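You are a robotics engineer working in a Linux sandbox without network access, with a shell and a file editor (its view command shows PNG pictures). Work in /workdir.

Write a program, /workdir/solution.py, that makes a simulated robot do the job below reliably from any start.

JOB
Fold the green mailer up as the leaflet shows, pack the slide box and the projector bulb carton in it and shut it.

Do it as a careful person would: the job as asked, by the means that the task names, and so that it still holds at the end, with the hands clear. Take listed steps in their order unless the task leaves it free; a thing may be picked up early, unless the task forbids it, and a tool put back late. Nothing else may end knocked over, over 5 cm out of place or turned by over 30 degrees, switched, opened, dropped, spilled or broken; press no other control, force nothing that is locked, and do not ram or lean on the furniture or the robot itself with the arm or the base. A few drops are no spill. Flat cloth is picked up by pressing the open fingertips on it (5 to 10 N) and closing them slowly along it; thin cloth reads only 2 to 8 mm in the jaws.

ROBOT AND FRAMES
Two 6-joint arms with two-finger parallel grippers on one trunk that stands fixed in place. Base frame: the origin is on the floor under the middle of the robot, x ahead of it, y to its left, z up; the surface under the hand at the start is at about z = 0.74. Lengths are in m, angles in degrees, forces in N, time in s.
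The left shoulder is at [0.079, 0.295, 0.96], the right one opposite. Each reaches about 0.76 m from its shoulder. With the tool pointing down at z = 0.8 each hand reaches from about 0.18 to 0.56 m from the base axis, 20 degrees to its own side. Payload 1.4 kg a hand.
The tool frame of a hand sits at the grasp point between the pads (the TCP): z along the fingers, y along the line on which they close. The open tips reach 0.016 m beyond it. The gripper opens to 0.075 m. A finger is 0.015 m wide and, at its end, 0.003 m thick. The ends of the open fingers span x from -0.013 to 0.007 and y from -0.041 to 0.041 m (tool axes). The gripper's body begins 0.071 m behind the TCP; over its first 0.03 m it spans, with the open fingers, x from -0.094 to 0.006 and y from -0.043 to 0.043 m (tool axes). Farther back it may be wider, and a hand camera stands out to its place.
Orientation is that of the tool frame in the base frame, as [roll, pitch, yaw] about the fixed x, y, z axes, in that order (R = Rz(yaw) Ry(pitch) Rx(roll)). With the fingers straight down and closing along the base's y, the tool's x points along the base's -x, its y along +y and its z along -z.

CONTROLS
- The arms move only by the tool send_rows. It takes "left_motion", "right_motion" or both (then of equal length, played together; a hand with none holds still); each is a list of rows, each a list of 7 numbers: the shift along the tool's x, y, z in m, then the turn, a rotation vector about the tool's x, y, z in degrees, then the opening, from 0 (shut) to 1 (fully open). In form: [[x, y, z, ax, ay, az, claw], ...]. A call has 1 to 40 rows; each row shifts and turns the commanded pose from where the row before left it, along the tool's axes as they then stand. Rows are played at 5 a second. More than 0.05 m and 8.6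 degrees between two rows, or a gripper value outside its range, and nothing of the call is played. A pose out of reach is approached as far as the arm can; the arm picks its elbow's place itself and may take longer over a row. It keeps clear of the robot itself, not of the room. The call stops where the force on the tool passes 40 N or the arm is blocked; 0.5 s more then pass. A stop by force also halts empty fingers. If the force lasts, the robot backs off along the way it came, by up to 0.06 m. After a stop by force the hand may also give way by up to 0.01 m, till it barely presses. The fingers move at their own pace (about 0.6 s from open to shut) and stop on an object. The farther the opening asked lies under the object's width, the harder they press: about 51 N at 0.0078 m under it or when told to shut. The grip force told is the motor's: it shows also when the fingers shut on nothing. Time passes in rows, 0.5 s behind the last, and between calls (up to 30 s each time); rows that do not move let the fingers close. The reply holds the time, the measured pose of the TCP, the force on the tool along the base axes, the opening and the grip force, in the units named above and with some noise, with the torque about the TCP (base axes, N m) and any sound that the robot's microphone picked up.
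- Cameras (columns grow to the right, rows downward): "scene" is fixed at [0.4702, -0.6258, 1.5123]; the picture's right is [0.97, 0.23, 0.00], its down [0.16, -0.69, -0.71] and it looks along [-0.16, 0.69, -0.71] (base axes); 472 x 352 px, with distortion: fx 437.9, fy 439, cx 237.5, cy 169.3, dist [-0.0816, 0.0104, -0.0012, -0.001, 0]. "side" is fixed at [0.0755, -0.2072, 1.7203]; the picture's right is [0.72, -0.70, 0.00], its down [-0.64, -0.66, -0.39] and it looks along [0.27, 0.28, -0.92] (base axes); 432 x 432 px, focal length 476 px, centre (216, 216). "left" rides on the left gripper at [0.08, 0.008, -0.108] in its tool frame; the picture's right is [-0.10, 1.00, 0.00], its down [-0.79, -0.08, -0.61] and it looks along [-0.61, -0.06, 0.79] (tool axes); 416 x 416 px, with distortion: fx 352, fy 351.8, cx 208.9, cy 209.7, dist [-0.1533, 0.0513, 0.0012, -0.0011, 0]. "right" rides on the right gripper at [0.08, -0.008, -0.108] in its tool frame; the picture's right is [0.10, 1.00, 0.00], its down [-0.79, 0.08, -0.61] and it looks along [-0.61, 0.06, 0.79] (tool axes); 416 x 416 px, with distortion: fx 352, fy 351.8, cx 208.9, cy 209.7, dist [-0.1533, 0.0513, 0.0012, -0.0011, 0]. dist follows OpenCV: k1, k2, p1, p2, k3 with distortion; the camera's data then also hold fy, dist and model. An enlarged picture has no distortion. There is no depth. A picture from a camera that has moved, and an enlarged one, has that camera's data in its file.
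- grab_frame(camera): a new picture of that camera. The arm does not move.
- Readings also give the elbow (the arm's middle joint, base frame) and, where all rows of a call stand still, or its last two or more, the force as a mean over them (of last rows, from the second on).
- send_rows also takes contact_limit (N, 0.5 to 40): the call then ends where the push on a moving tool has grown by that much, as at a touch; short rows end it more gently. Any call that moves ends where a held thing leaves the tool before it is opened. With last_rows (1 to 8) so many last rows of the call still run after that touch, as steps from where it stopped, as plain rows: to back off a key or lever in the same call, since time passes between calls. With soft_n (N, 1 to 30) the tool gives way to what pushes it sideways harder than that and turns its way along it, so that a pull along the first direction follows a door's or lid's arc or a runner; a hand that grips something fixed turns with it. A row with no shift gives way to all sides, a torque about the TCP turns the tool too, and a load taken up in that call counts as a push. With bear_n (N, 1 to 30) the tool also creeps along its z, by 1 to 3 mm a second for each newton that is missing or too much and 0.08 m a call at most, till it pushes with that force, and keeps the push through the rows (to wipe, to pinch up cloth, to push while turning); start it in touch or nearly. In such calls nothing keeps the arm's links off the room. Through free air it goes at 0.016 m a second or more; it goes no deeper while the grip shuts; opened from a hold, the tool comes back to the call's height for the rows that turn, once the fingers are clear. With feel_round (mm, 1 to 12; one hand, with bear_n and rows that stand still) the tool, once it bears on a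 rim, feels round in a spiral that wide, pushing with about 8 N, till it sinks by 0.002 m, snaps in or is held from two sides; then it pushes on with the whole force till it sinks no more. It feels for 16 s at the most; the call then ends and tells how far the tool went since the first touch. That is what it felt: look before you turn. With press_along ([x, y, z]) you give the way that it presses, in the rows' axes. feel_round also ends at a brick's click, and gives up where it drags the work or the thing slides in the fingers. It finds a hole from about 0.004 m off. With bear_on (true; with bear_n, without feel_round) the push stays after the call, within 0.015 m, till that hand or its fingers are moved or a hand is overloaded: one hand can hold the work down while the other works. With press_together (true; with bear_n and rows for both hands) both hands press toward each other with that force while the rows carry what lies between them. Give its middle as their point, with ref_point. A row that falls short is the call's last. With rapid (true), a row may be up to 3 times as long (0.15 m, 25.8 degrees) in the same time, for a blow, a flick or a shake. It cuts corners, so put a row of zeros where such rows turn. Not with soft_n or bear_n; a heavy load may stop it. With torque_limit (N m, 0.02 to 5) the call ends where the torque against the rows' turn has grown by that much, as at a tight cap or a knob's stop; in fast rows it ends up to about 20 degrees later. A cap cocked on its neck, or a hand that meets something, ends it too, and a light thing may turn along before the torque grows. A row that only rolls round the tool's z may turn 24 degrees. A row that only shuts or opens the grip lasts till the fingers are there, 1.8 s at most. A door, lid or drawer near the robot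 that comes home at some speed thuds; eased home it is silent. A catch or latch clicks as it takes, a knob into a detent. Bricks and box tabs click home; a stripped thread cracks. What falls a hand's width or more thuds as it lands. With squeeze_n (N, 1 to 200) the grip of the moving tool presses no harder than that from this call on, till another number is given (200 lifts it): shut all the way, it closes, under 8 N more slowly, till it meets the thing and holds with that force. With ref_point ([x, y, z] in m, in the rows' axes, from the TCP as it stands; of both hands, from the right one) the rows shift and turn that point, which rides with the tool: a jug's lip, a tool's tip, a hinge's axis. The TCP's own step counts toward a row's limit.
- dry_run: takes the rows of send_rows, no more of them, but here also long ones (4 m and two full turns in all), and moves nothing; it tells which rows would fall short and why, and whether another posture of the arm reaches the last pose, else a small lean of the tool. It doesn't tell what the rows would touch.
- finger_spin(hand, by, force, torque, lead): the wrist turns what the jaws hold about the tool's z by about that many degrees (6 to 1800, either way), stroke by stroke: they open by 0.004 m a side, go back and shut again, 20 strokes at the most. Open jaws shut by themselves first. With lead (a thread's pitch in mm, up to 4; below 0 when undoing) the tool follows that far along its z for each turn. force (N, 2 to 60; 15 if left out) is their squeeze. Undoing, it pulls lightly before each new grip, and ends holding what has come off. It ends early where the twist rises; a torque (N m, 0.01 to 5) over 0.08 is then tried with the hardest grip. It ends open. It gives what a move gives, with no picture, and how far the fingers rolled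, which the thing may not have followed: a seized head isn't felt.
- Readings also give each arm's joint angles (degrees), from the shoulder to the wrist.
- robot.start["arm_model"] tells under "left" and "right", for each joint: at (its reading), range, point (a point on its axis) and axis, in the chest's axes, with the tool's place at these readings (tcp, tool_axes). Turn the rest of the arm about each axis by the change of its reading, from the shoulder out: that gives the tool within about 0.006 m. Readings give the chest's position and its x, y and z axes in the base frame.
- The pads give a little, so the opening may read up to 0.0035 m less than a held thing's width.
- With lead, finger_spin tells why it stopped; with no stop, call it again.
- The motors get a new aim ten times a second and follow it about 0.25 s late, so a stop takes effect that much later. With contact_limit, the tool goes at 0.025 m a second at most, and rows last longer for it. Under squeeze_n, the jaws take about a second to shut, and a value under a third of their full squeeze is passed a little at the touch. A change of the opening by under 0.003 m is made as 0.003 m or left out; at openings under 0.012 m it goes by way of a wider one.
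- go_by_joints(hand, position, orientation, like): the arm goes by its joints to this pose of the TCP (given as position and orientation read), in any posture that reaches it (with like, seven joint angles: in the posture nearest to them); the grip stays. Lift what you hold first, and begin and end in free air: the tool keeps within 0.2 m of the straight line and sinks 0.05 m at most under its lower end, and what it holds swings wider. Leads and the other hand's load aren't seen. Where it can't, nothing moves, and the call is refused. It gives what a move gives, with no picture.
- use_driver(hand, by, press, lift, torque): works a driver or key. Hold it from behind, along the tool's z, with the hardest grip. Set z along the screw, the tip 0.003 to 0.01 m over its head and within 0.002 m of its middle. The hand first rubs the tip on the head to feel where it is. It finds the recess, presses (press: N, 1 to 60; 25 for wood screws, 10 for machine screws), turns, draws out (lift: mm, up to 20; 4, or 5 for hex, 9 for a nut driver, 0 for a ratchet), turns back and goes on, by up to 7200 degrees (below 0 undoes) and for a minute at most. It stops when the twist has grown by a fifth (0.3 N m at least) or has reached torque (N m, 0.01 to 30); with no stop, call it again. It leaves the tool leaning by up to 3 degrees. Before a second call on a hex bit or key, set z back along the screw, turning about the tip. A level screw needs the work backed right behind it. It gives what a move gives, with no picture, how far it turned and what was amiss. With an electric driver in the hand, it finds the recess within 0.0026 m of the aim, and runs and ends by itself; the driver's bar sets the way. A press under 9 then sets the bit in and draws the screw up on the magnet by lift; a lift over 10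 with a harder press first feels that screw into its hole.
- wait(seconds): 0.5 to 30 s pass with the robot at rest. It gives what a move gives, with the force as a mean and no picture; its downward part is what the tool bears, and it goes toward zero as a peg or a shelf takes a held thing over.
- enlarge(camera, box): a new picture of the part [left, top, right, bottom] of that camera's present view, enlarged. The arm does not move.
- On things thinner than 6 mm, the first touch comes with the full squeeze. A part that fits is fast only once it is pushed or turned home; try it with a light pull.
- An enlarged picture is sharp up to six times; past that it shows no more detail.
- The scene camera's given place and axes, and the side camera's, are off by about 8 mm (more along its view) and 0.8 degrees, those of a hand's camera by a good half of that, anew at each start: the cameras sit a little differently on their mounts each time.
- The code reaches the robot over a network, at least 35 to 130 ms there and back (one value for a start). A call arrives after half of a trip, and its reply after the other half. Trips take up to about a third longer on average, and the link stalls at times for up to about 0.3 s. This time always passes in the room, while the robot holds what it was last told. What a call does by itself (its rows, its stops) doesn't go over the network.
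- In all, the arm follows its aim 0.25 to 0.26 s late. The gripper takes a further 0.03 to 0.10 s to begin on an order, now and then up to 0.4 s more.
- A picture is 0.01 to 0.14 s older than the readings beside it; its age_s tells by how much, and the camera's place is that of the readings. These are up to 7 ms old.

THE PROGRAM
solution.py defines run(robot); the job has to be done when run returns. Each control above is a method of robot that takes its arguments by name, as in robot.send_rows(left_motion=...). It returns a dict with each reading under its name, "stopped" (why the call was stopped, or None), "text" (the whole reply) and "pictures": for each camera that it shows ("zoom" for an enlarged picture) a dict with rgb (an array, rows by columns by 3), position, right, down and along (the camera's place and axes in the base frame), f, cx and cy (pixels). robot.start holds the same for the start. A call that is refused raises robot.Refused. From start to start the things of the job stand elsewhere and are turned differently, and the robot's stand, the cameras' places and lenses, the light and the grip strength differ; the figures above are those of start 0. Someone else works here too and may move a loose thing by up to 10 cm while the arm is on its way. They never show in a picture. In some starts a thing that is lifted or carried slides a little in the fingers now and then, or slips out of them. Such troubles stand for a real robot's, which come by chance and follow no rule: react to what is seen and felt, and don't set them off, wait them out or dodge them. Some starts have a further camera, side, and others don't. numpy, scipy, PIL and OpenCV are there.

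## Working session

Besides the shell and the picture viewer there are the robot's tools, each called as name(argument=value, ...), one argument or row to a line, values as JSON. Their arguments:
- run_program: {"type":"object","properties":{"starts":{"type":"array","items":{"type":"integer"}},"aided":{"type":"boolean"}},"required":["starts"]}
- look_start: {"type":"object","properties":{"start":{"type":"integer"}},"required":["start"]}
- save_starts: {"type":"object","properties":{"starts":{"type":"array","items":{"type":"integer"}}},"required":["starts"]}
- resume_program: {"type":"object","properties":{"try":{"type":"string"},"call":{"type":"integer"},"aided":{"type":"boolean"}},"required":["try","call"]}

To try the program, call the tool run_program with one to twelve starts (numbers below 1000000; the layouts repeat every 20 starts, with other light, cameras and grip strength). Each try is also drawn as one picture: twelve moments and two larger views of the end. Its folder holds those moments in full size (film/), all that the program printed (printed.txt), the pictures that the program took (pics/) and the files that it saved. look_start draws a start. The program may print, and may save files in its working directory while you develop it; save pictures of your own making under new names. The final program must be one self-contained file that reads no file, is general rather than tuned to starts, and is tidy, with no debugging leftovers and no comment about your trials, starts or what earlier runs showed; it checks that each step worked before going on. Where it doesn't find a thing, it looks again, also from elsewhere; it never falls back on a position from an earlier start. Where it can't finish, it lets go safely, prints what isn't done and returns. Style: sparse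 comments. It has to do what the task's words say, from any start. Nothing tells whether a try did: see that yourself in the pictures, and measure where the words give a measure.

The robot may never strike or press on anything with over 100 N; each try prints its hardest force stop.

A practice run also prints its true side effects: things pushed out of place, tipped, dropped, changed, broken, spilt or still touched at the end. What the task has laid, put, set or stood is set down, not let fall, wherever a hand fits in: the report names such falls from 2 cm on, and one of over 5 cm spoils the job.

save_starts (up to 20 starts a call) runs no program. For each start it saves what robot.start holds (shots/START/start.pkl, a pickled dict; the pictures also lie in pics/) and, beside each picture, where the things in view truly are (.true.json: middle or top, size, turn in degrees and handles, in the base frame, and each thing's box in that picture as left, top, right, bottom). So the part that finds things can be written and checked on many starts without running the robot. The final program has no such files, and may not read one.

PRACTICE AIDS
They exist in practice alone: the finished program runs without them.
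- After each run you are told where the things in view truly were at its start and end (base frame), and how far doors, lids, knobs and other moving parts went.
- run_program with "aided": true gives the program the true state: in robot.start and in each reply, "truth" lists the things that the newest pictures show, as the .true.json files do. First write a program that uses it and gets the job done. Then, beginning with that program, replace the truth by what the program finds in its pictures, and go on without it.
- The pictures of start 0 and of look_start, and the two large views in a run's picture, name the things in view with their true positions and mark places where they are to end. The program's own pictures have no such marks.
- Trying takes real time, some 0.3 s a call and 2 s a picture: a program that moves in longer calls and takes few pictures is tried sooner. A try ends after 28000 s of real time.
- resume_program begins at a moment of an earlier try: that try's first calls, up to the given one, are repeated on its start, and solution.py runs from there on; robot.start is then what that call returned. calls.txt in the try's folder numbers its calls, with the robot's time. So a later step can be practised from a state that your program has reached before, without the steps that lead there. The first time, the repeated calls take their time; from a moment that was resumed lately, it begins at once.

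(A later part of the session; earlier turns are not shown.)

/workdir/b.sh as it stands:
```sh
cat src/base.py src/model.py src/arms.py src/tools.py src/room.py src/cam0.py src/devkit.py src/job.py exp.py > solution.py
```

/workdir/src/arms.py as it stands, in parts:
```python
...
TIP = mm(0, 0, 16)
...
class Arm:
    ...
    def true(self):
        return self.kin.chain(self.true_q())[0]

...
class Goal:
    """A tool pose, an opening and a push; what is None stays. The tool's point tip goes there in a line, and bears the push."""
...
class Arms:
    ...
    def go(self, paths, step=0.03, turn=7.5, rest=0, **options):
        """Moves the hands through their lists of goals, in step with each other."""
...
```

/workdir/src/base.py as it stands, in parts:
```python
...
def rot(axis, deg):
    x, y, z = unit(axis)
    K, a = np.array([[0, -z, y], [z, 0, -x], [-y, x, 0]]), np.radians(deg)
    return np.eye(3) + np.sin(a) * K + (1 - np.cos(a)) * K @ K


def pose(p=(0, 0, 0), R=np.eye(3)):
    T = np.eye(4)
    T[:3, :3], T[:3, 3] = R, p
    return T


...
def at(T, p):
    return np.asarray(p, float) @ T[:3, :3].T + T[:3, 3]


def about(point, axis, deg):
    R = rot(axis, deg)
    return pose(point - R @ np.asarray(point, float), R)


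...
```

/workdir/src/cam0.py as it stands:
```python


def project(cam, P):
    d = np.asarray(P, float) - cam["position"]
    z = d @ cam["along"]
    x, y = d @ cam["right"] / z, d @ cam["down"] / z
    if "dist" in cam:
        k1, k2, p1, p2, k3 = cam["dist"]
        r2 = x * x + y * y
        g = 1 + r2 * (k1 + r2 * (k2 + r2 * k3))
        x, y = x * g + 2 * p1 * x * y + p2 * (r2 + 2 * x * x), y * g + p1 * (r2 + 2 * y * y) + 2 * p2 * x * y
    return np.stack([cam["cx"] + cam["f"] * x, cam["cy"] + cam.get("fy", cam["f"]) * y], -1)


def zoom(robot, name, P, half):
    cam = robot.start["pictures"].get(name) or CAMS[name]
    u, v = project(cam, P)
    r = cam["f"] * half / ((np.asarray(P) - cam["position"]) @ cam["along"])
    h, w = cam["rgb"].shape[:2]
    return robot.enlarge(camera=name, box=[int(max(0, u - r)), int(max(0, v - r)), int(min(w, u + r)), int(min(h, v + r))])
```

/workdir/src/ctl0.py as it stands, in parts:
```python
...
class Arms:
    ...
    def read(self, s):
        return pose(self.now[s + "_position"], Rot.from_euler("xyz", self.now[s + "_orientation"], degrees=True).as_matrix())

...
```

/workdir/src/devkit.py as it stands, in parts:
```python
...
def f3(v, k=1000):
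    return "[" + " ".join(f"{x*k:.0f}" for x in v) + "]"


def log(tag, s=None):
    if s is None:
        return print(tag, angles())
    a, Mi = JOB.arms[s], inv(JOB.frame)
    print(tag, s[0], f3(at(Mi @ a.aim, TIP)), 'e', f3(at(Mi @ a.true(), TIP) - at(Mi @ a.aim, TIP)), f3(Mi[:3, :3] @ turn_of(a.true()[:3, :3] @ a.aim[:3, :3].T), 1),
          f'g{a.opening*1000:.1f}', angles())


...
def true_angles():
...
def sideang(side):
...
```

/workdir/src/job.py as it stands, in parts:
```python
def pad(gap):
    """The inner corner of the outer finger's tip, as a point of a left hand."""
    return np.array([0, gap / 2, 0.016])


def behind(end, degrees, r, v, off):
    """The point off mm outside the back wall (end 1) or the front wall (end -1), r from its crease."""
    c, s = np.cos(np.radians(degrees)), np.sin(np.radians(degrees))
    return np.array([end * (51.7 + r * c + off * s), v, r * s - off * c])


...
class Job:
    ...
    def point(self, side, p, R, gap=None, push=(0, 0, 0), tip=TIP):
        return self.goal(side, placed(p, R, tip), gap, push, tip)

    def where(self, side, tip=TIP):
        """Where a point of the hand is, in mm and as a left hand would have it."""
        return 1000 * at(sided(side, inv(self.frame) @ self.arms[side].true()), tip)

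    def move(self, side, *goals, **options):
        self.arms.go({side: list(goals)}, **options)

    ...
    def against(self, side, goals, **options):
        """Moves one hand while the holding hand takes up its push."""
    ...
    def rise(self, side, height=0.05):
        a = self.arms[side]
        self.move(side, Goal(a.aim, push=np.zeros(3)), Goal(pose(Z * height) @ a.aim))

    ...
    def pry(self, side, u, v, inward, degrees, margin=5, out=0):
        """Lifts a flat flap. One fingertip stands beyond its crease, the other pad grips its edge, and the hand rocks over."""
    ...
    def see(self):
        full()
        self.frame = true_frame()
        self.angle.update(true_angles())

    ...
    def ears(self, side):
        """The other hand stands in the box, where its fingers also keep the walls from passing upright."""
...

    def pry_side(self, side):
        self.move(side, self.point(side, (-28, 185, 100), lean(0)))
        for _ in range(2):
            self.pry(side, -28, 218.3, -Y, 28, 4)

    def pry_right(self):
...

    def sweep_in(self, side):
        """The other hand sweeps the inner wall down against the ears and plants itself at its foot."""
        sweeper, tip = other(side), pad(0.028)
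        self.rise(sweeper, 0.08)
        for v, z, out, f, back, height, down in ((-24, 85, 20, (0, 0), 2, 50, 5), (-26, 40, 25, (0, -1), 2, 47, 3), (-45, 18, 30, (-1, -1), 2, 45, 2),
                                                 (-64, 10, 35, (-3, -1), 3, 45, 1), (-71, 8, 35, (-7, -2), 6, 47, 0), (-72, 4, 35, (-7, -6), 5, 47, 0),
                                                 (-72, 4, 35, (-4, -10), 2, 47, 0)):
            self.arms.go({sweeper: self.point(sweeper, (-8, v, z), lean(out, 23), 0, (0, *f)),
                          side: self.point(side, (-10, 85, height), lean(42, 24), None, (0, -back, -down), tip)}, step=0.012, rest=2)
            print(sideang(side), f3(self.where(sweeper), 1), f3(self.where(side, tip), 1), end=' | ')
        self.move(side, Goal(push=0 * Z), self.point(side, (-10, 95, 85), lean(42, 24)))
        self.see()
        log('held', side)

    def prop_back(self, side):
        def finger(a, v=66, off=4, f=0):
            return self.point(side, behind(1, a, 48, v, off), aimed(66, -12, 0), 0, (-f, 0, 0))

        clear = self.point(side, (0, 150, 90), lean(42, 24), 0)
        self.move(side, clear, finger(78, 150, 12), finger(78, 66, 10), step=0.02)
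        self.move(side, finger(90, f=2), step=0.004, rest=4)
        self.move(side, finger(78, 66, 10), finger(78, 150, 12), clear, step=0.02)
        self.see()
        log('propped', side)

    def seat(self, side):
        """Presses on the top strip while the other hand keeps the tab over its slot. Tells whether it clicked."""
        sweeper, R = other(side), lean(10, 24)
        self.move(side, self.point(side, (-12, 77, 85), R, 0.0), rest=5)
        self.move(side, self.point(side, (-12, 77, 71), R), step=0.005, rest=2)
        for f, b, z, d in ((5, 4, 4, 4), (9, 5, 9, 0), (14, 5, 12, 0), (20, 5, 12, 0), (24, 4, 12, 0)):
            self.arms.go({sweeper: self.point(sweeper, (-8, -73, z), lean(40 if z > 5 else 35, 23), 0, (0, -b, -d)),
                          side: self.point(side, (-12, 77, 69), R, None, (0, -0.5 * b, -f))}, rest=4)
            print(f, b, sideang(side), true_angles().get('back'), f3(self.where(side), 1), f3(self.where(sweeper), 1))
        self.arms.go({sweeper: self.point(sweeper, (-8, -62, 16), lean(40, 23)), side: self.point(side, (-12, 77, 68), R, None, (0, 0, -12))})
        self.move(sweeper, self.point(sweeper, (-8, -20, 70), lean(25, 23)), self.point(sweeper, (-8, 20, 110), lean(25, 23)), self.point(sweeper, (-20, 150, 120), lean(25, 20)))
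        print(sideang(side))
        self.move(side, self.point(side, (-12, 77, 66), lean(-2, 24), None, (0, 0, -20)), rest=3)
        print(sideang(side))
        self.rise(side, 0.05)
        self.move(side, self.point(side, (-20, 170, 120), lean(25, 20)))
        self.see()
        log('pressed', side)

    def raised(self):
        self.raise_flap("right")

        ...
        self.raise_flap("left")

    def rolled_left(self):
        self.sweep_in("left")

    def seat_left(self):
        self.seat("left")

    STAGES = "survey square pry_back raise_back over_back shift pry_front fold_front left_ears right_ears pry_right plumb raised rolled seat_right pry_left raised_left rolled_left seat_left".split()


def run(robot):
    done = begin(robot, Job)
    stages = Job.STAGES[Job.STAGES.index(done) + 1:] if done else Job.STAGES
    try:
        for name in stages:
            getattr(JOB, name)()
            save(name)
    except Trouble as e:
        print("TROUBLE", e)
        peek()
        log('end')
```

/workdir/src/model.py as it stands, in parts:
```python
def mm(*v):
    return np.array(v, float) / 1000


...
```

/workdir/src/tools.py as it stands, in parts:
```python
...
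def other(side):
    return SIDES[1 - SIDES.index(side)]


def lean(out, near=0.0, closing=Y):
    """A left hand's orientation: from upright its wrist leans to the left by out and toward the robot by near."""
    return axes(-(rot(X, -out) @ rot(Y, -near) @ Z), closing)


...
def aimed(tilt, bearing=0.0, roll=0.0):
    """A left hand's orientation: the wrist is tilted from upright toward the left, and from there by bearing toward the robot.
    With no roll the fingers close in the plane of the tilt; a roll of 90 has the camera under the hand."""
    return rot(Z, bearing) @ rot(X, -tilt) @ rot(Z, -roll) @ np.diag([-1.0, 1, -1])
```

resume_program(
  try="085_start18",
  call=284,
  aided=true,
)

```text
start 18: the program ran to its end; ended at 505 s after 59 calls; force stops 0; side effects: ml box is still touched; ml box right inner is still touched; picture: runs/097_start18/film.png
truly, at the start (base frame, m): green mailer middle [0.336, -0.103, 0.741], turned -91.0 degrees; slide box middle [0.49, 0.253, 0.749], turned -8.0 degrees; green mailer inside top [0.34, -0.103, 0.743], turned -91.0 degrees; projector bulb carton middle [0.543, -0.367, 0.749], turned -74.0 degrees; pump strainer middle [0.375, 0.65, 0.904], turned -90.0 degrees; pump housing middle [0.384, 0.642, 0.869], turned -90.0 degrees; pump gasket middle [0.375, 0.65, 0.841], turned -90.0 degrees; scrap tray middle [0.45, 0.415, 0.754], turned -90.0 degrees; worn impeller middle [0.27, 0.46, 0.753], turned -90.0 degrees; pump motor middle [0.375, 0.65, 0.828], turned -90.0 degrees; knurled panel nut middle [0.26, -0.551, 0.755], turned -90.0 degrees; knurled panel nut middle [0.26, -0.609, 0.755], turned -90.0 degrees; cartridge fuse middle [0.321, -0.58, 0.761], turned -90.0 degrees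; cartridge fuse middle [0.369, -0.58, 0.761], turned -90.0 degrees; fuse parts board middle [0.35, -0.58, 0.752], turned -90.0 degrees; main plug middle [0.44, -0.58, 0.772], turned -90.0 degrees
truly, at the end (base frame, m): green mailer middle [0.386, -0.082, 0.741], turned -112.0 degrees; slide box middle [0.461, 0.286, 0.749], turned -1.0 degrees; green mailer inside top [0.39, -0.083, 0.743], turned -112.0 degrees; projector bulb carton middle [0.543, -0.367, 0.749], turned -74.0 degrees; green mailer right front ear middle [0.329, -0.145, 0.773], turned to 89.4 degrees (shut 90.0, open 0.0); green mailer right inner wall middle [0.358, -0.153, 0.775], turned to 88.6 degrees (shut 90.0, open 0.0); green mailer front wall middle [0.337, -0.063, 0.774], turned to 88.6 degrees (shut 90.0, open 0.0); green mailer right outer wall middle [0.355, -0.16, 0.774], turned to 89.6 degrees (shut 90.0, open 0.0); green mailer left inner wall middle [0.455, 0.091, 0.747], turned to 10.0 degrees (shut 90.0, open 0.0); green mailer right wall top middle [0.356, -0.156, 0.806], turned to 90.8 degrees (shut 90.0, open 0.0); green mailer right back ear middle [0.384, -0.167, 0.773], turned to 89.4 degrees (shut 90.0, open 0.0); green mailer back wall middle [0.434, -0.101, 0.774], turned to 89.1 degrees (shut 90.0, open 0.0); green mailer left wall top middle [0.442, 0.059, 0.742], turned to 0.2 degrees (shut 90.0, open 0.0); green mailer left outer wall middle [0.429, 0.026, 0.742], turned to -0.0 degrees (shut 90.0, open 0.0); green mailer left front ear middle [0.388, 0.003, 0.773], turned to 90.3 degrees (shut 90.0, open 0.0); green mailer lid middle [0.436, -0.102, 0.856], turned to -0.3 degrees (shut 90.0, open 0.0)
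truly, parts that move: green mailer right inner wall turns from 90 (shut) to 0 (open) degrees: 110 at the start, 88.3 to 110.5 on the way, 88.6 at the end; green mailer right outer wall turns from 90 (shut) to 0 (open) degrees: 89.9 at the start, 89.6 to 90.4 on the way, 89.6 at the end; green mailer right front ear turns from 90 (shut) to 0 (open) degrees: 89.8 at the start, 89.4 to 90 on the way, 89.4 at the end; green mailer right wall top turns from 90 (shut) to 0 (open) degrees: 68.8 at the start, 68.2 to 91.1 on the way, 90.8 at the end; green mailer front wall turns from 90 (shut) to 0 (open) degrees: 84 at the start, 84 to 88.6 on the way, 88.6 at the end; green mailer right lid wing turns from 90 (shut) to 0 (open) degrees: 0.1 at the start, 0.1 to 0.1 on the way, 0.1 at the end; green mailer back wall turns from 90 (shut) to 0 (open) degrees: 80.1 at the start, 80.1 to 89.1 on the way, 89.1 at the end; green mailer lid turns from 90 (shut) to 0 (open) degrees: -0.7 at the start, -2.6 to 0 on the way, -0.3 at the end
propped r [1 -149 90] e [1 1 0] [-0 -0 0] g0.0 ba=88 fr=84 Lbaea=88 Lfrea=90 li=-1 Rfrea=90 Rin=110 Rou=90 Rto=68 | [0.403, -0.035, 0.741] y-4 t0
5 4 90.4 75.0 105.2 84.6 [-13 74 69] [-15 -74 6]
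9 5 90.4 78.3 101.9 84.6 [-12 73 69] [-14 -73 8]
14 5 90.4 79.7 100.6['heard: click'] 87.0 [-11 72 70] [-14 -73 8]
20 5 90.4 79.9 100.4 87.1 [-10 72 70] [-14 -74 9]
24 4 90.4 80.8 99.5 87.2 [-12 74 66] [-14 -73 9]
90.4 81.9 97.4
90.4 91.1 88.3
pressed r [-21 -170 120] e [1 2 1] [-0 -0 -0] g0.0 Lbaea=88 Lfrea=90 Lliwi=-1 li=-1 Rbaea=90 Rfrea=90 Rin=88 Rou=90 Rto=91 | [0.404, -0.035, 0.741] y-4 t0
== seat_right done at call 315, t=458
pry0 l [-28 185 0] e [1 3 -3] [2 -1 -0] g74.5 Lbaea=88 Lfrea=90 Lliwi=-1 Rbaea=90 Rfrea=90 Rin=88 Rou=90 Rto=91 | [0.401, -0.047, 0.742] y-6 t0
pry1 l [-28 183 2] e [3 4 -2] [1 -0 0] g62.0 Lbaea=88 Lfrea=90 Lin=4 Lliwi=-1 Rbaea=90 Rfrea=90 Rin=88 Rou=90 Rto=91 | [0.402, -0.041, 0.742] y-6 t0
pry2 l [-28 179 18] e [20 -15 -10] [-7 -4 4] g44.0 Lbaea=88 Lfrea=90 Lin=3 Lto=-1 Rbaea=89 Rfrea=90 Rin=88 Rou=90 Rto=91 | [0.397, -0.054, 0.741] y-12 t0
pry3 l [-52 198 48] e [-1 1 -1] [-0 0 0] g50.0 Lbaea=88 Lfrea=90 Lin=3 Lliwi=1 Lto=-1 Rbaea=89 Rfrea=90 Rin=88 Rou=90 Rto=91 | [0.391, -0.059, 0.741] y-14 t0
pry0 l [-28 185 0] e [2 2 -2] [2 -1 -0] g74.5 Lbaea=88 Lfrea=90 Lin=3 Lliwi=1 Rin=88 Rou=90 Rto=91 | [0.392, -0.069, 0.742] y-18 t0
pry1 l [-28 183 2] e [2 5 -2] [1 -1 -0] g62.3 Lbaea=88 Lfrea=90 Lin=9 Lliwi=1 Lto=-1 Rin=89 Rou=90 Rto=91 | [0.393, -0.065, 0.742] y-18 t0
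pry2 l [-28 179 18] e [8 -3 -4] [-5 -1 2] g57.4 Lbaea=88 Lfrea=90 Lin=28 Lliwi=1 Lto=2 li=-3 Rin=89 Rou=90 Rto=91 | [0.392, -0.072, 0.741] y-20 t0
pry3 l [-52 193 48] e [-2 3 -0] [-0 0 0] g62.9 Lbaea=88 Lfrea=90 Lin=10 Lliwi=1 Rfrea=90 Rin=89 Rou=90 Rto=91 | [0.386, -0.078, 0.741] y-21 t0
== pry_left done at call 337, t=495
STOP right hand out of reach, approached as far as the arm can: row 4 (row 4: the arm would meet the robot's body; short by 0.016 m and 3.0 degrees)
TROUBLE a move ended early: right hand out of reach, approached as far as the arm can: row 4 (row 4: the arm would meet the robot's body; short by 0.016 m and 3.0 degrees)
end ba=89 fr=89 Lbaea=88 Lfrea=90 Lin=10 Rbaea=89 Rin=89 Rou=90 Rto=91 | [0.386, -0.082, 0.741] y-22 t0
```

```bash
cd /workdir; python3 - <<'E'
s=open('src/job.py').read()
s=s.replace("plumb raised rolled seat_right pry_left raised_left","plumb pry_left raised rolled seat_right raised_left")
s=s.replace("""        self.move(side, self.point(side, (-28, 185, 100), lean(0)))
        for _ in range(2):
            self.pry(side, -28, 218.3, -Y, 28, 4)
""","""        self.move(side, self.point(side, (-32, 185, 110), lean(0)))
        for _ in range(2):
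            self.pry(side, -32, 218.3, -Y, 28, 4)
        self.move(side, self.point(side, (-32, 200, 120), lean(20)))
""")
open('src/job.py','w').write(s)
E
sh b.sh
```

```text
(no output)
```

resume_program(
  try="071_start18",
  call=240,
  aided=true,
)

```text
start 18: the program ran to its end; ended at 423 s after 24 calls; force stops 0; side effects: none; picture: runs/098_start18/film.png
truly, at the start (base frame, m): green mailer middle [0.336, -0.103, 0.741], turned -91.0 degrees; slide box middle [0.49, 0.253, 0.749], turned -8.0 degrees; green mailer inside top [0.34, -0.103, 0.743], turned -91.0 degrees; projector bulb carton middle [0.543, -0.367, 0.749], turned -74.0 degrees; pump strainer middle [0.375, 0.65, 0.904], turned -90.0 degrees; pump housing middle [0.384, 0.642, 0.869], turned -90.0 degrees; pump gasket middle [0.375, 0.65, 0.841], turned -90.0 degrees; scrap tray middle [0.45, 0.415, 0.754], turned -90.0 degrees; worn impeller middle [0.27, 0.46, 0.753], turned -90.0 degrees; pump motor middle [0.375, 0.65, 0.828], turned -90.0 degrees; knurled panel nut middle [0.26, -0.551, 0.755], turned -90.0 degrees; knurled panel nut middle [0.26, -0.609, 0.755], turned -90.0 degrees; cartridge fuse middle [0.321, -0.58, 0.761], turned -90.0 degrees; cartridge fuse middle [0.369, -0.58, 0.761], turned -90.0 degrees; fuse parts board middle [0.35, -0.58, 0.752], turned -90.0 degrees; main plug middle [0.44, -0.58, 0.772], turned -90.0 degrees
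truly, at the end (base frame, m): green mailer middle [0.346, -0.042, 0.742], turned -107.0 degrees; slide box middle [0.461, 0.286, 0.749], turned -1.0 degrees; green mailer inside top [0.35, -0.043, 0.743], turned -107.0 degrees; projector bulb carton middle [0.543, -0.367, 0.749], turned -74.0 degrees; green mailer right lid wing middle [0.407, -0.161, 0.848], turned to 0.1 degrees (shut 90.0, open 0.0); green mailer right back ear middle [0.362, -0.13, 0.779], turned to 92.3 degrees (shut 90.0, open 0.0); green mailer left inner wall middle [0.401, 0.136, 0.747], turned to 9.5 degrees (shut 90.0, open 0.0); green mailer right inner wall middle [0.291, -0.219, 0.752], turned to 19.1 degrees (shut 90.0, open 0.0); green mailer right wall top middle [0.301, -0.187, 0.742], turned to -0.2 degrees (shut 90.0, open 0.0); green mailer left wall top middle [0.391, 0.103, 0.742], turned to -0.3 degrees (shut 90.0, open 0.0); green mailer right outer wall middle [0.312, -0.153, 0.742], turned to 0.2 degrees (shut 90.0, open 0.0); green mailer left front ear middle [0.339, 0.044, 0.775], turned to 90.3 degrees (shut 90.0, open 0.0); green mailer left outer wall middle [0.38, 0.069, 0.742], turned to 0.0 degrees (shut 90.0, open 0.0); green mailer left lid wing middle [0.463, 0.022, 0.848], turned to 0.6 degrees (shut 90.0, open 0.0); green mailer lid middle [0.435, -0.07, 0.849], turned to -0.3 degrees (shut 90.0, open 0.0); green mailer right front ear middle [0.292, -0.106, 0.775], turned to 96.8 degrees (shut 90.0, open 0.0)
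truly, parts that move: green mailer left front ear turns from 90 (shut) to 0 (open) degrees: 90.3 at the start, 90.3 to 90.3 on the way, 90.3 at the end; green mailer right inner wall turns from 90 (shut) to 0 (open) degrees: 19.1 at the start, 19.1 to 19.1 on the way, 19.1 at the end; green mailer front wall turns from 90 (shut) to 0 (open) degrees: 84.5 at the start, 84.5 to 84.5 on the way, 84.5 at the end; green mailer left back ear turns from 90 (shut) to 0 (open) degrees: 88.5 at the start, 88.5 to 88.5 on the way, 88.5 at the end; green mailer left outer wall turns from 90 (shut) to 0 (open) degrees: 0.6 at the start, -1.5 to 0.6 on the way, 0 at the end; green mailer right wall top turns from 90 (shut) to 0 (open) degrees: -0.2 at the start, -0.2 to -0.2 on the way, -0.2 at the end; green mailer left lid wing turns from 90 (shut) to 0 (open) degrees: -1.1 at the start, -1.1 to 1.6 on the way, 0.6 at the end; green mailer right lid wing turns from 90 (shut) to 0 (open) degrees: 0.1 at the start, 0.1 to 0.1 on the way, 0.1 at the end
pry0 l [-32 185 0] e [2 3 -1] [2 -1 -0] g74.5 Lbaea=88 Lfrea=90 Lliwi=-1 Rbaea=92 Rfrea=97 Rin=19 | [0.402, -0.028, 0.742] y-3 t0
pry1 l [-32 183 2] e [3 5 -2] [1 -1 -0] g45.9 Lbaea=88 Lfrea=90 Lin=1 Lliwi=-1 Lto=-1 Rbaea=92 Rfrea=97 Rin=19 | [0.402, -0.028, 0.742] y-2 t0
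pry2 l [-32 179 18] e [25 -9 -8] [-5 -5 3] g45.4 Lbaea=88 Lfrea=90 Lliwi=2 Lou=-2 Rbaea=92 Rfrea=97 Rin=19 | [0.372, -0.036, 0.742] y-15 t0
pry3 l [-24 193 48] e [-1 1 -1] [-0 0 0] g48.6 Lbaea=88 Lfrea=90 Rbaea=92 Rfrea=97 Rin=19 | [0.346, -0.04, 0.742] y-17 t0
pry0 l [-32 185 0] e [2 2 -2] [2 -1 -0] g74.2 Lbaea=88 Lfrea=90 Rbaea=92 Rfrea=97 Rin=19 | [0.346, -0.042, 0.742] y-17 t0
pry1 l [-32 183 2] e [1 2 -3] [-0 -0 -0] g72.7 Lbaea=88 Lfrea=90 Lin=1 Lto=2 Rbaea=92 Rfrea=97 Rin=19 | [0.346, -0.041, 0.742] y-17 t0
pry2 l [-32 179 18] e [0 0 -2] [-0 -0 0] g64.1 Lbaea=88 Lfrea=90 Lin=29 Lto=4 Rbaea=92 Rfrea=97 Rin=19 | [0.346, -0.042, 0.742] y-17 t0
pry3 l [-33 181 48] e [1 5 1] [1 -0 -1] g69.1 Lbaea=88 Lfrea=90 Lin=10 Rbaea=92 Rin=19 | [0.346, -0.042, 0.742] y-17 t0
== pry_left done at call 263, t=423
TROUBLE the right hand cannot reach [ 0.246 -0.259  0.774] ([ -17.   65. -170. -122.   58.    9.])
end Lfrea=90 Lin=10 Rbaea=92 Rfrea=97 Rin=19 | [0.346, -0.042, 0.742] y-17 t0
```

```bash
cd /workdir; python3 - <<'E'
s=open('src/job.py').read()
a=s.index("    def pry_side(self, side):")
b=s.index("    def sweep_in(self, side):")
s=s[:a]+'''    def pinch_front(self, side):
        """Takes the front wall between the pads and holds it upright."""
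        def grip(a, up=0, gap=None, push=0):
            R = rot(Y, a - 90) @ lean(20, 0, X)
            return self.point(side, behind(-1, a, 44, 40, 0) - up * R[:, 2], R, gap, (0, 0, -push))

        first = self.angle["front"]
        self.move(side, grip(first, 65, 0.04), grip(first))
        self.move(side, Goal(gap=0), rest=6, squeeze_n=30)
        log('pinched', side)
        self.move(side, grip(first, push=4), grip(89, push=8), turn=4)
        self.held = (side, self.arms[side].true(), self.frame, self.arms[side].push[:3])
        self.see()
        log('upright', side)

    def prop_back(self, side):
        def finger(a, v=66, off=4, f=0):
            R = aimed(*(np.interp(a, (50, 57, 70, 85), k) for k in ((79, 78, 69, 66), (-9, -12, -12, -12))))
            return self.point(side, behind(1, a, 48, v, off), R, 0, (-f, 0, 0))

        clear, first = self.point(side, (0, 160, 90), lean(42, 24), 0), min(78, self.angle["back"] - 2)
        self.move(side, clear, finger(first, 150, 12), finger(first, 66, 10), step=0.02)
        self.move(side, finger(90, f=2), step=0.004, rest=4)
        self.move(side, finger(76, 66, 6), step=0.004)
        self.move(side, finger(76, 150, 12), clear, step=0.02)
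        self.see()
        log('propped', side)

    def raise_flap(self, side):
        """The holder tips the mailer, so that a finger gets under the side flap. It stands the flap up and bends it over the ears."""
        holder, R = other(side), lean(42, 24)
        level = self.arms[holder].aim

        def finger(v, z, gap=0.0, push=(0, 0), which=-1):
            return self.point(side, (-12, v, z), R, gap, (0, *push), pad(which * gap))

        def arc(centre, a, r, force, gap=0.0):
            c, s = np.cos(np.radians(a)), np.sin(np.radians(a))
            return finger(centre[0] + r * c, centre[1] + r * s, gap, np.array([-s, c]) * force)

        self.move(side, finger(240, 90), finger(240, 30))
        tipped = pose(0.018 * Z) @ about(at(level, TIP), self.frame[:3, 0], 4 if side == "left" else -4) @ level
        self.arms.go({holder: Goal(tipped, push=0 * Z), side: finger(238, 7)}, step=0.008, rest=2)
        self.see()
        log('tipped', side)
        self.move(side, finger(206, 7), step=0.01)
        self.move(holder, Goal(level), Goal(push=self.held[3]), step=0.008)
        self.see()
        log('under', side)
        self.against(side, [arc((83.3, 0), a, np.interp(a, (5, 45), (123, 114)), min(a / 20, 1.2)) for a in range(5, 90, 10)])
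        self.see()
        log('stood', side)
        for a, gap in ((95, 0), (110, 0.02), (125, 0.04), (142, 0.055)):
            self.against(side, [arc((83.3, 65), a, 48, 2.2, gap)])
            print(sideang(side), end=' | ')
        for gap, f in ((0.045, (-2, -2)), (0.036, (-2, -3)), (0.028, (-2, -5))):
            self.against(side, [finger(85, 53, gap, f, 1)], rest=2)
            print(sideang(side), f3(self.where(side, pad(gap)), 1), end=' | ')
        self.see()
        log('raised', side)

'''+s[b:]
a=s.index("    def prop_back(self, side):\n        def finger(a, v=66, off=4, f=0):\n            return")
b=s.index("    def seat(self, side):")
s=s[:a]+s[b:]
s=s.replace("""        self.rise(sweeper, 0.08)
        for v, z, out""","""        self.move(sweeper, Goal(gap=0.03, push=0 * Z), rest=2, squeeze_n=200)
        self.rise(sweeper, 0.075)
        self.move(sweeper, self.point(sweeper, (-20, 10, 120), lean(20, 23), 0), self.point(sweeper, (-8, -26, 110), lean(20, 23)))
        print(sideang(side))
        for v, z, out""").replace("((-24, 85, 20, (0, 0), 2, 50, 5), (-26, 40, 25, (0, -1), 2, 47, 3)","((-24, 70, 20, (0, -1), 2, 50, 5), (-26, 40, 25, (0, -2), 2, 47, 3)")
a=s.index("    def raised(self):")
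b=s.index("def run(robot)")
s=s[:a]+'''    def upright(self):
        self.rise("left", 0.09)
        self.pinch_front("left")
        self.prop_back("right")

    def raised(self):
        self.raise_flap("right")

    def rolled(self):
        self.sweep_in("right")

    def seat_right(self):
        self.prop_back("right")
        self.seat("right")

    def raised_left(self):
        self.pinch_front("right")
        self.raise_flap("left")

    def rolled_left(self):
        self.sweep_in("left")

    def seat_left(self):
        self.seat("left")

    STAGES = "survey square pry_back raise_back over_back shift pry_front fold_front left_ears right_ears upright raised rolled seat_right raised_left rolled_left seat_left".split()


'''+s[b:]
open('src/job.py','w').write(s)
E
sh b.sh
```

```text
(no output)
```

resume_program(
  try="064_start18",
  call=186,
  aided=true,
)

```text
start 18: the program ran to its end; ended at 472 s after 180 calls; force stops 0; side effects: ml box is still touched; ml box left inner is still touched; picture: runs/099_start18/film.png
truly, at the start (base frame, m): green mailer middle [0.336, -0.103, 0.741], turned -91.0 degrees; slide box middle [0.49, 0.253, 0.749], turned -8.0 degrees; green mailer inside top [0.34, -0.103, 0.743], turned -91.0 degrees; projector bulb carton middle [0.543, -0.367, 0.749], turned -74.0 degrees; pump strainer middle [0.375, 0.65, 0.904], turned -90.0 degrees; pump housing middle [0.384, 0.642, 0.869], turned -90.0 degrees; pump gasket middle [0.375, 0.65, 0.841], turned -90.0 degrees; scrap tray middle [0.45, 0.415, 0.754], turned -90.0 degrees; worn impeller middle [0.27, 0.46, 0.753], turned -90.0 degrees; pump motor middle [0.375, 0.65, 0.828], turned -90.0 degrees; knurled panel nut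 middle [0.26, -0.551, 0.755], turned -90.0 degrees; knurled panel nut middle [0.26, -0.609, 0.755], turned -90.0 degrees; cartridge fuse middle [0.321, -0.58, 0.761], turned -90.0 degrees; cartridge fuse middle [0.369, -0.58, 0.761], turned -90.0 degrees; fuse parts board middle [0.35, -0.58, 0.752], turned -90.0 degrees; main plug middle [0.44, -0.58, 0.772], turned -90.0 degrees
truly, at the end (base frame, m): green mailer middle [0.415, 0.033, 0.741], turned -94.0 degrees; slide box middle [0.461, 0.286, 0.749], turned -1.0 degrees; green mailer inside top [0.419, 0.033, 0.743], turned -94.0 degrees; projector bulb carton middle [0.543, -0.367, 0.749], turned -74.0 degrees; green mailer left inner wall middle [0.42, 0.101, 0.807], turned to 53.0 degrees (shut 90.0, open 0.0); green mailer left front ear middle [0.388, 0.113, 0.775], turned to 94.7 degrees (shut 90.0, open 0.0); green mailer front wall middle [0.36, 0.037, 0.773], turned to 83.4 degrees (shut 90.0, open 0.0); green mailer left wall top middle [0.422, 0.135, 0.806], turned to 57.6 degrees (shut 90.0, open 0.0); green mailer left outer wall middle [0.421, 0.127, 0.772], turned to 71.4 degrees (shut 90.0, open 0.0); green mailer left back ear middle [0.458, 0.101, 0.776], turned to 115.7 degrees (shut 90.0, open 0.0); green mailer back wall middle [0.473, 0.029, 0.773], turned to 78.0 degrees (shut 90.0, open 0.0); green mailer left lid wing middle [0.497, 0.124, 0.854], turned to -1.0 degrees (shut 90.0, open 0.0); green mailer lid middle [0.49, 0.028, 0.854], turned to -0.1 degrees (shut 90.0, open 0.0); green mailer right front ear middle [0.377, -0.044, 0.775], turned to 89.6 degrees (shut 90.0, open 0.0); green mailer right back ear middle [0.445, -0.048, 0.777], turned to 92.3 degrees (shut 90.0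, open 0.0); green mailer right outer wall middle [0.408, -0.071, 0.766], turned to 48.4 degrees (shut 90.0, open 0.0)
truly, parts that move: green mailer left inner wall turns from 90 (shut) to 0 (open) degrees: -0 at the start, -5.1 to 67.8 on the way, 53 at the end; green mailer left wall top turns from 90 (shut) to 0 (open) degrees: -0 at the start, -0.1 to 71.1 on the way, 57.6 at the end; green mailer left lid wing turns from 90 (shut) to 0 (open) degrees: 0 at the start, -1.3 to 0.4 on the way, -1 at the end; green mailer left back ear turns from 90 (shut) to 0 (open) degrees: 0 at the start, -8.3 to 171.8 on the way, 115.7 at the end; green mailer left outer wall turns from 90 (shut) to 0 (open) degrees: -0 at the start, -1 to 91.2 on the way, 71.4 at the end; green mailer back wall turns from 90 (shut) to 0 (open) degrees: -0 at the start, -0 to 140.3 on the way, 78 at the end; green mailer front wall turns from 90 (shut) to 0 (open) degrees: 0 at the start, 0 to 142.9 on the way, 83.4 at the end; green mailer right outer wall turns from 90 (shut) to 0 (open) degrees: -0 at the start, -0.1 to 90.7 on the way, 48.4 at the end
13 75 70] [-14 -74 8]
9 5 90.1 69.1 108.9 80.5 [-13 74 71] [-14 -73 9]
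14 5 90.2 69.1 108.9 80.6 [-11 73 71] [-14 -73 9]
20 5 90.2 69.1 108.8 80.7 [-13 74 69] [-14 -72 9]
24 4 90.0 69.5 108.5 80.8 [-13 75 67] [-14 -72 9]
89.1 76.3 64.9
89.2 79.3 64.9
pressed r [-26 -173 120] e [1 0 1] [-0 -0 0] g0.0 Lbaea=97 Lfrea=97 Lliwi=-1 Rbaea=90 Rfrea=90 Rin=65 Rou=52 Rto=45 | [0.394, -0.011, 0.742] y4 t0
== seat_right done at call 295, t=416
pinched r [-55 -40 44] e [1 1 -1] [-0 -0 0] g2.7 ba=80 fr=84 Lbaea=97 Lfrea=97 Lliwi=-1 Rbaea=93 Rfrea=90 Rin=65 Rou=51 Rto=41 | [0.397, -0.012, 0.742] y4 t0
upright r [-54 -38 44] e [1 0 -1] [-0 -0 0] g2.7 ba=80 fr=88 Lbaea=97 Lfrea=97 Lliwi=-1 Rbaea=93 Rfrea=90 Rin=65 Rou=51 Rto=41 | [0.396, -0.013, 0.742] y4 t0
tipped l [-9 236 7] e [-2 -0 -0] [-0 -0 0] g0.0 ba=79 fr=80 Lfrea=97 Rbaea=93 Rfrea=90 Rin=65 Rou=51 Rto=41 | [0.393, -0.011, 0.754] y4 t9
under l [-15 216 7] e [2 8 -3] [1 -0 2] g0.0 ba=78 fr=90 Lfrea=97 Lin=3 Lou=6 Lto=4 Rbaea=93 Rfrea=90 Rin=65 Rou=51 Rto=41 | [0.393, -0.021, 0.742] y3 t0
stood l [-15 94 114] e [1 -2 6] [-1 -1 -1] g0.0 fr=90 Lbaea=97 Lfrea=97 Lin=-5 Lliwi=-1 Lou=90 Lto=2 Rbaea=93 Rfrea=90 Rin=65 Rou=51 Rto=41 | [0.394, -0.022, 0.742] y2 t0
90.5 14.1 4.7 | 90.6 22.3 9.8 | 90.6 30.0 14.4 | 90.7 42.2 14.3 | 91.2 47.7 7.7 [1 83 71] | 91.1 48.3 7.7 [2 83 71] | 91.1 49.2 7.1 [3 83 71] | raised l [-16 75 60] e [14 -2 19] [-2 -3 1] g27.6 fr=89 Lbaea=97 Lfrea=115 Lin=7 Lliwi=-1 Lou=91 Lto=49 Rbaea=93 Rfrea=90 Rin=65 Rou=51 Rto=41 | [0.394, -0.023, 0.741] y2 t0
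== raised_left done at call 338, t=446
91.0 49.0 7.1
91.0 68.9 22.1 [-11 -15 66] [4 81 71] | 91.0 70.1 42.5 [-16 -16 31] [6 75 71] | 90.8 71.1 61.8 [-19 -31 7] [6 75 71] | 90.9 68.2 67.8 [-18 -38 5] [9 77 71] | 77.0 56.0 49.3 [-14 -71 6] [3 72 72] | 76.9 56.7 49.4 [-13 -72 6] [3 72 71] | 76.8 57.5 52.7 [-10 -72 6] [2 73 67] | held l [-32 56 85] e [5 -1 6] [-1 -1 -0] g27.8 ba=77 fr=83 Lbaea=88 Lfrea=95 Lin=48 Lliwi=-1 Lou=62 Lto=55 Rbaea=92 Rfrea=90 Rou=50 | [0.407, 0.013, 0.741] y-6 t0
== rolled_left done at call 362, t=467
STOP right hand out of reach, approached as far as the arm can: row 2 (row 2: the arm would meet the other arm; short by 0.014 m and 2.0 degrees)
TROUBLE a move ended early: right hand out of reach, approached as far as the arm can: row 2 (row 2: the arm would meet the other arm; short by 0.014 m and 2.0 degrees)
end ba=78 fr=83 Lbaea=116 Lfrea=95 Lin=53 Lliwi=-1 Lou=71 Lto=58 Rbaea=92 Rfrea=90 Rou=48 | [0.415, 0.033, 0.741] y-4 t0
```

```bash
cd /workdir; head -c 4500 runs/099_start18/printed.txt
```

```text
pinched l [-68 40 41] e [-0 0 0] [-0 -0 0] g2.7 ba=62 fr=68 Lbaea=97 Lfrea=98 Rbaea=93 Rfrea=97 | [0.403, -0.01, 0.742] y-3 t0
upright l [-53 40 44] e [-2 1 -2] [-0 -0 -0] g2.7 ba=62 fr=88 Lbaea=97 Lfrea=98 Rbaea=93 Rfrea=97 | [0.402, -0.01, 0.741] y-3 t0
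~5 propped r [0 -160 90] e [2 1 1] [-0 -0 -0] g0.0 ba=82 fr=89 Lbaea=97 Lfrea=98 Rbaea=93 Rfrea=97 | [0.402, -0.01, 0.741] y-3 t0
== upright done at call 203, t=337
tipped r [-13 -236 7] e [-2 0 -1] [-0 1 0] g0.0 ba=79 fr=80 Lbaea=97 Lfrea=97 Lou=2 li=-1 Rbaea=93 Rfrea=97 | [0.403, -0.012, 0.756] y-3 t9
under r [-12 -211 7] e [0 -3 -2] [-1 0 -0] g0.0 ba=78 fr=89 Lbaea=97 Lfrea=97 Lliwi=-1 Lou=1 li=-1 Rfrea=97 Rin=2 Rou=4 Rto=2 | [0.403, -0.007, 0.742] y-3 t0
stood r [-14 -94 114] e [-2 8 9] [2 -1 2] g0.0 ba=78 fr=89 Lbaea=97 Lfrea=97 Rbaea=93 Rfrea=97 Rin=-2 Rou=87 Rto=4 | [0.403, -0.006, 0.741] y-2 t0
86.6 12.3 6.0 | 90.6 15.4 7.4 | 90.6 23.3 12.7 | 90.6 38.2 16.0 | 90.6 50.9 14.2 [-3 78 62] | 90.6 55.3 14.2 [-5 78 62] | 90.2 66.5 14.1 [-5 79 60] | raised r [-16 -74 60] e [7 6 7] [1 -2 -0] g28.4 ba=77 fr=89 Lbaea=97 Lfrea=97 li=-1 Rbaea=94 Rfrea=97 Rin=14 Rou=90 Rto=67 | [0.403, -0.006, 0.741] y-2 t0
== raised done at call 239, t=359
89.8 69.5 12.5
90.3 73.7 19.1 [-12 -21 70] [-6 79 56] | 90.4 73.7 49.9 [-10 -25 40] [-12 80 48] | 90.7 70.0 77.8 [-10 -46 22] [-17 83 41] | 90.6 66.7 99.7 [-11 -64 11] [-17 83 41] | 90.1 65.7 110.6 [-12 -75 12] [-17 82 43] | 90.1 64.8 113.2 [-13 -78 9] [-18 83 43] | 90.1 65.2 112.6 [-11 -79 9] [-16 84 44] | held r [-13 -89 85] e [-1 0 0] [0 -0 0] g28.2 ba=79 fr=85 Lbaea=97 Lfrea=97 li=-1 Rbaea=90 Rfrea=90 Rin=112 Rou=90 Rto=66 | [0.404, -0.012, 0.741] y-1 t0
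== rolled done at call 263, t=380
~2 ~1 ~2 propped r [1 -157 90] e [2 0 1] [-0 -0 0] g0.0 ba=80 fr=85 Lbaea=97 Lfrea=97 li=-1 Rbaea=90 Rfrea=89 Rin=107 Rou=90 Rto=70 | [0.4, -0.015, 0.742] y0 t0
5 4 90.0 69.5 108.3 80.3 [-13 75 70] [-14 -74 8]
9 5 90.1 69.1 108.9 80.5 [-13 74 71] [-14 -73 9]
14 5 90.2 69.1 108.9 80.6 [-11 73 71] [-14 -73 9]
20 5 90.2 69.1 108.8 80.7 [-13 74 69] [-14 -72 9]
24 4 90.0 69.5 108.5 80.8 [-13 75 67] [-14 -72 9]
89.1 76.3 64.9
89.2 79.3 64.9
pressed r [-26 -173 120] e [1 0 1] [-0 -0 0] g0.0 Lbaea=97 Lfrea=97 Lliwi=-1 Rbaea=90 Rfrea=90 Rin=65 Rou=52 Rto=45 | [0.394, -0.011, 0.742] y4 t0
== seat_right done at call 295, t=416
pinched r [-55 -40 44] e [1 1 -1] [-0 -0 0] g2.7 ba=80 fr=84 Lbaea=97 Lfrea=97 Lliwi=-1 Rbaea=93 Rfrea=90 Rin=65 Rou=51 Rto=41 | [0.397, -0.012, 0.742] y4 t0
upright r [-54 -38 44] e [1 0 -1] [-0 -0 0] g2.7 ba=80 fr=88 Lbaea=97 Lfrea=97 Lliwi=-1 Rbaea=93 Rfrea=90 Rin=65 Rou=51 Rto=41 | [0.396, -0.013, 0.742] y4 t0
tipped l [-9 236 7] e [-2 -0 -0] [-0 -0 0] g0.0 ba=79 fr=80 Lfrea=97 Rbaea=93 Rfrea=90 Rin=65 Rou=51 Rto=41 | [0.393, -0.011, 0.754] y4 t9
under l [-15 216 7] e [2 8 -3] [1 -0 2] g0.0 ba=78 fr=90 Lfrea=97 Lin=3 Lou=6 Lto=4 Rbaea=93 Rfrea=90 Rin=65 Rou=51 Rto=41 | [0.393, -0.021, 0.742] y3 t0
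stood l [-15 94 114] e [1 -2 6] [-1 -1 -1] g0.0 fr=90 Lbaea=97 Lfrea=97 Lin=-5 Lliwi=-1 Lou=90 Lto=2 Rbaea=93 Rfrea=90 Rin=65 Rou=51 Rto=41 | [0.394, -0.022, 0.742] y2 t0
90.5 14.1 4.7 | 90.6 22.3 9.8 | 90.6 30.0 14.4 | 90.7 42.2 14.3 | 91.2 47.7 7.7 [1 83 71] | 91.1 48.3 7.7 [2 83 71] | 91.1 49.2 7.1 [3 83 71] | raised l [-16 75 60] e [14 -2 19] [-2 -3 1] g27.6 fr=89 Lbaea=97 Lfrea=115 Lin=7 Lliwi=-1 Lou=91 Lto=49 Rbaea=93 Rfrea=90 Rin=65 Rou=51 Rto=41 | [0.394, -0.023, 0.741] y2 t0
== raised_left done at call 338, t=446
91.0 49.0 7.1
91.0 68.9 22.1 [-11 -15 66] [4 81 71] | 91.0 70.1 42.5 [-16 -16 31] [6 75 71] | 90.8 71.1 61.8 [-19 -31 7] [6 75 71] | 90.9 68.2 67.8 [-18 -38 5] [9 77 71] | 77.0 56.0 49.3 [-14 -71 6] [3 72 72] | 76.9 56.7 49.4 [-13 -72 6] [3 72 71] | 76.8 57.5 52.7 [-10 -72 6] [2 73 67] | held l [-32 56 85] e [5 -1 6] [-1 -1 -0] g27.8 ba=77 fr=83 Lbaea=88 Lfrea=95 Lin=48 Lliwi=-1 Lou=62 Lto=55 Rbaea=92 Rfrea=90 Rou=50 | [0.407, 0.013, 0.741] y-6 t0
== rolled_left done at call 362, t=467
STOP right hand out of reach, approached as far as the arm can: row 2 (row 2: the arm would meet the other arm; short by 0.014 m and 2.0 degrees)
TROUBLE a move ended early: right hand out of reach, approached as far as the arm can: row 2 (row 2: the arm would meet the other arm; short by 0.014 m and 2.0 degrees)
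end ba=78 fr=83 Lbaea=116 Lfrea=95 Lin=53 Lliwi=-1 Lou=71 Lto=58 Rbaea=92 Rfrea=90 Rou=48 | [0.415, 0.033, 0.741] y-4 t0
```

```bash
cd /workdir; python3 - <<'E'
s=open('src/job.py').read()
a=s.index("    def raise_flap(self, side):")
b=s.index("    def upright(self):")
s=s[:a]+'''    def raise_flap(self, side):
        """The holder tips the mailer, so that a finger gets under the side flap. It stands the flap up and bends it over the ears."""
        holder = other(side)
        level, sign = self.arms[holder].aim, 1 if side == "left" else -1

        def arc(centre, a, r, force, out=42, near=24):
            c, s = np.cos(np.radians(a)), np.sin(np.radians(a))
            return self.point(side, (-25, centre[0] + r * c, centre[1] + r * s), lean(out, near), 0, (0, -s * force, c * force))

        def lifting(a, r):
            return arc((83.3, 0), a, r, np.interp(a, (3, 25), (0, 1.1)), np.interp(a, (20, 70), (54, 42)), np.interp(a, (10, 50), (10, 24)))

        self.move(side, self.point(side, (-25, 238, 70), lean(54, 10), 0))
        tipped = about(at(self.frame, mm(0, -sign * 83.3, 0)), self.frame[:3, 0], 6.5 * sign) @ level
        self.arms.go({holder: Goal(tipped, push=-Z), side: lifting(2.5, 150)}, step=0.015, turn=2, rest=2)
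        self.see()
        log('tipped', side)
        self.move(side, lifting(3, 123), step=0.01)
        self.arms.go({holder: Goal(level, push=self.held[3]), side: lifting(5, 121)}, step=0.008, turn=2)
        self.see()
        log('under', side)
        self.against(side, [lifting(a, 118) for a in range(15, 90, 10)])
        self.see()
        log('stood', side)
        for a in range(90, 166, 15):
            self.against(side, [arc((83.3, 65), a, 51, 2)])
            print(sideang(side), end=' | ')
        self.see()
        log('raised', side)

    def sweep_in(self, side):
        """The other hand takes the flap over and sweeps the inner wall down, with the first one behind the outer wall."""
        sweeper = other(side)
        self.move(sweeper, Goal(gap=0.03, push=0 * Z), rest=2, squeeze_n=200)
        self.rise(sweeper, 0.075)
        self.move(sweeper, self.point(sweeper, (-20, 10, 120), lean(20, 23), 0), self.point(sweeper, (5, -27, 105), lean(20, 23)))
        self.move(sweeper, self.point(sweeper, (5, -25, 68), lean(20, 23), 0, (0, 0, -2)), step=0.01)
        print(sideang(side))
        R = lean(42, 24)
        self.move(side, self.point(side, (-25, 55, 100), R), self.point(side, (0, 108, 85), R), self.point(side, (0, 96, 45), R), step=0.02)
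        self.see()
        log('handed', side)
        for v, z, out, push, back in ((-26, 40, 25, (0, -2), 0), (-45, 18, 30, (-1, -1), 1), (-64, 11, 35, (-3, -1), 3)):
            self.arms.go({sweeper: self.point(sweeper, (0, v, z), lean(out, 23), 0, (0, *push)), side: self.point(side, (0, 88, 40), R, 0, (0, -back, 0))}, step=0.012)
            print(sideang(side), f3(self.where(sweeper), 1), f3(self.where(side), 1), end=' | ')
        self.clamp(side)

    def clamp(self, side):
        """The two hands squeeze the walls onto the ears. The one inside then plants itself on the base, and so keeps them there."""
        sweeper, R = other(side), lean(42, 24)
        for z, push, back in ((9, (-7, -1), 7), (5, (-7, -6), 6), (5, (-4, -10), 2)):
            self.arms.go({sweeper: self.point(sweeper, (0, -72, z), lean(35, 23), 0, (0, *push)), side: self.point(side, (0, 88, 36), R, 0, (0, -back, 0))}, step=0.012, rest=2)
            print(sideang(side), f3(self.where(sweeper), 1), f3(self.where(side), 1), end=' | ')
        self.move(side, Goal(push=0 * Z), self.point(side, (0, 115, 70), R))
        self.see()
        log('held', side)

    def seat(self, side):
        """Presses on the top strip while the other hand keeps the tab over its slot. Tells whether it clicked."""
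        sweeper, R = other(side), lean(6, 0, X)
        self.move(side, self.point(side, (-10, 150, 100), lean(20, 0, X), 0), self.point(side, (-10, 80, 85), R))
        self.move(side, self.point(side, (-10, 80, 70), R), step=0.005, rest=2)
        for f, b, z, d in ((4, 4, 5, 4), (9, 5, 10, 0), (14, 5, 12, 0), (20, 5, 12, 0)):
            self.arms.go({sweeper: self.point(sweeper, (0, -73, z), lean(40 if z > 5 else 35, 23), 0, (0, -b, -d)),
                          side: self.point(side, (-10, 80, 68), R, None, (0, -0.5 * b, -f))}, rest=4)
            print(f, b, sideang(side), true_angles().get('back'), f3(self.where(side), 1), f3(self.where(sweeper), 1))
        self.arms.go({sweeper: self.point(sweeper, (0, -62, 16), lean(40, 23)), side: self.point(side, (-10, 80, 68), R, None, (0, 0, -12))})
        self.move(sweeper, self.point(sweeper, (-8, 5, 75), lean(35, 23)), self.point(sweeper, (-8, 50, 110), lean(25, 23)), self.point(sweeper, (-20, 150, 120), lean(25, 20)))
        print(sideang(side))
        self.move(side, self.point(side, (-10, 80, 66), lean(0, 0, X), None, (0, 0, -20)), rest=3)
        print(sideang(side))
        self.rise(side, 0.05)
        self.move(side, self.point(side, (-20, 150, 120), lean(25, 0, X)))
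        self.see()
        log('pressed', side)

'''+s[b:]
open('src/job.py','w').write(s)
E
echo "Job.STAGES = Job.STAGES[:Job.STAGES.index('seat_left')+1]" > exp.py; sh b.sh
```

```text
(no output)
```

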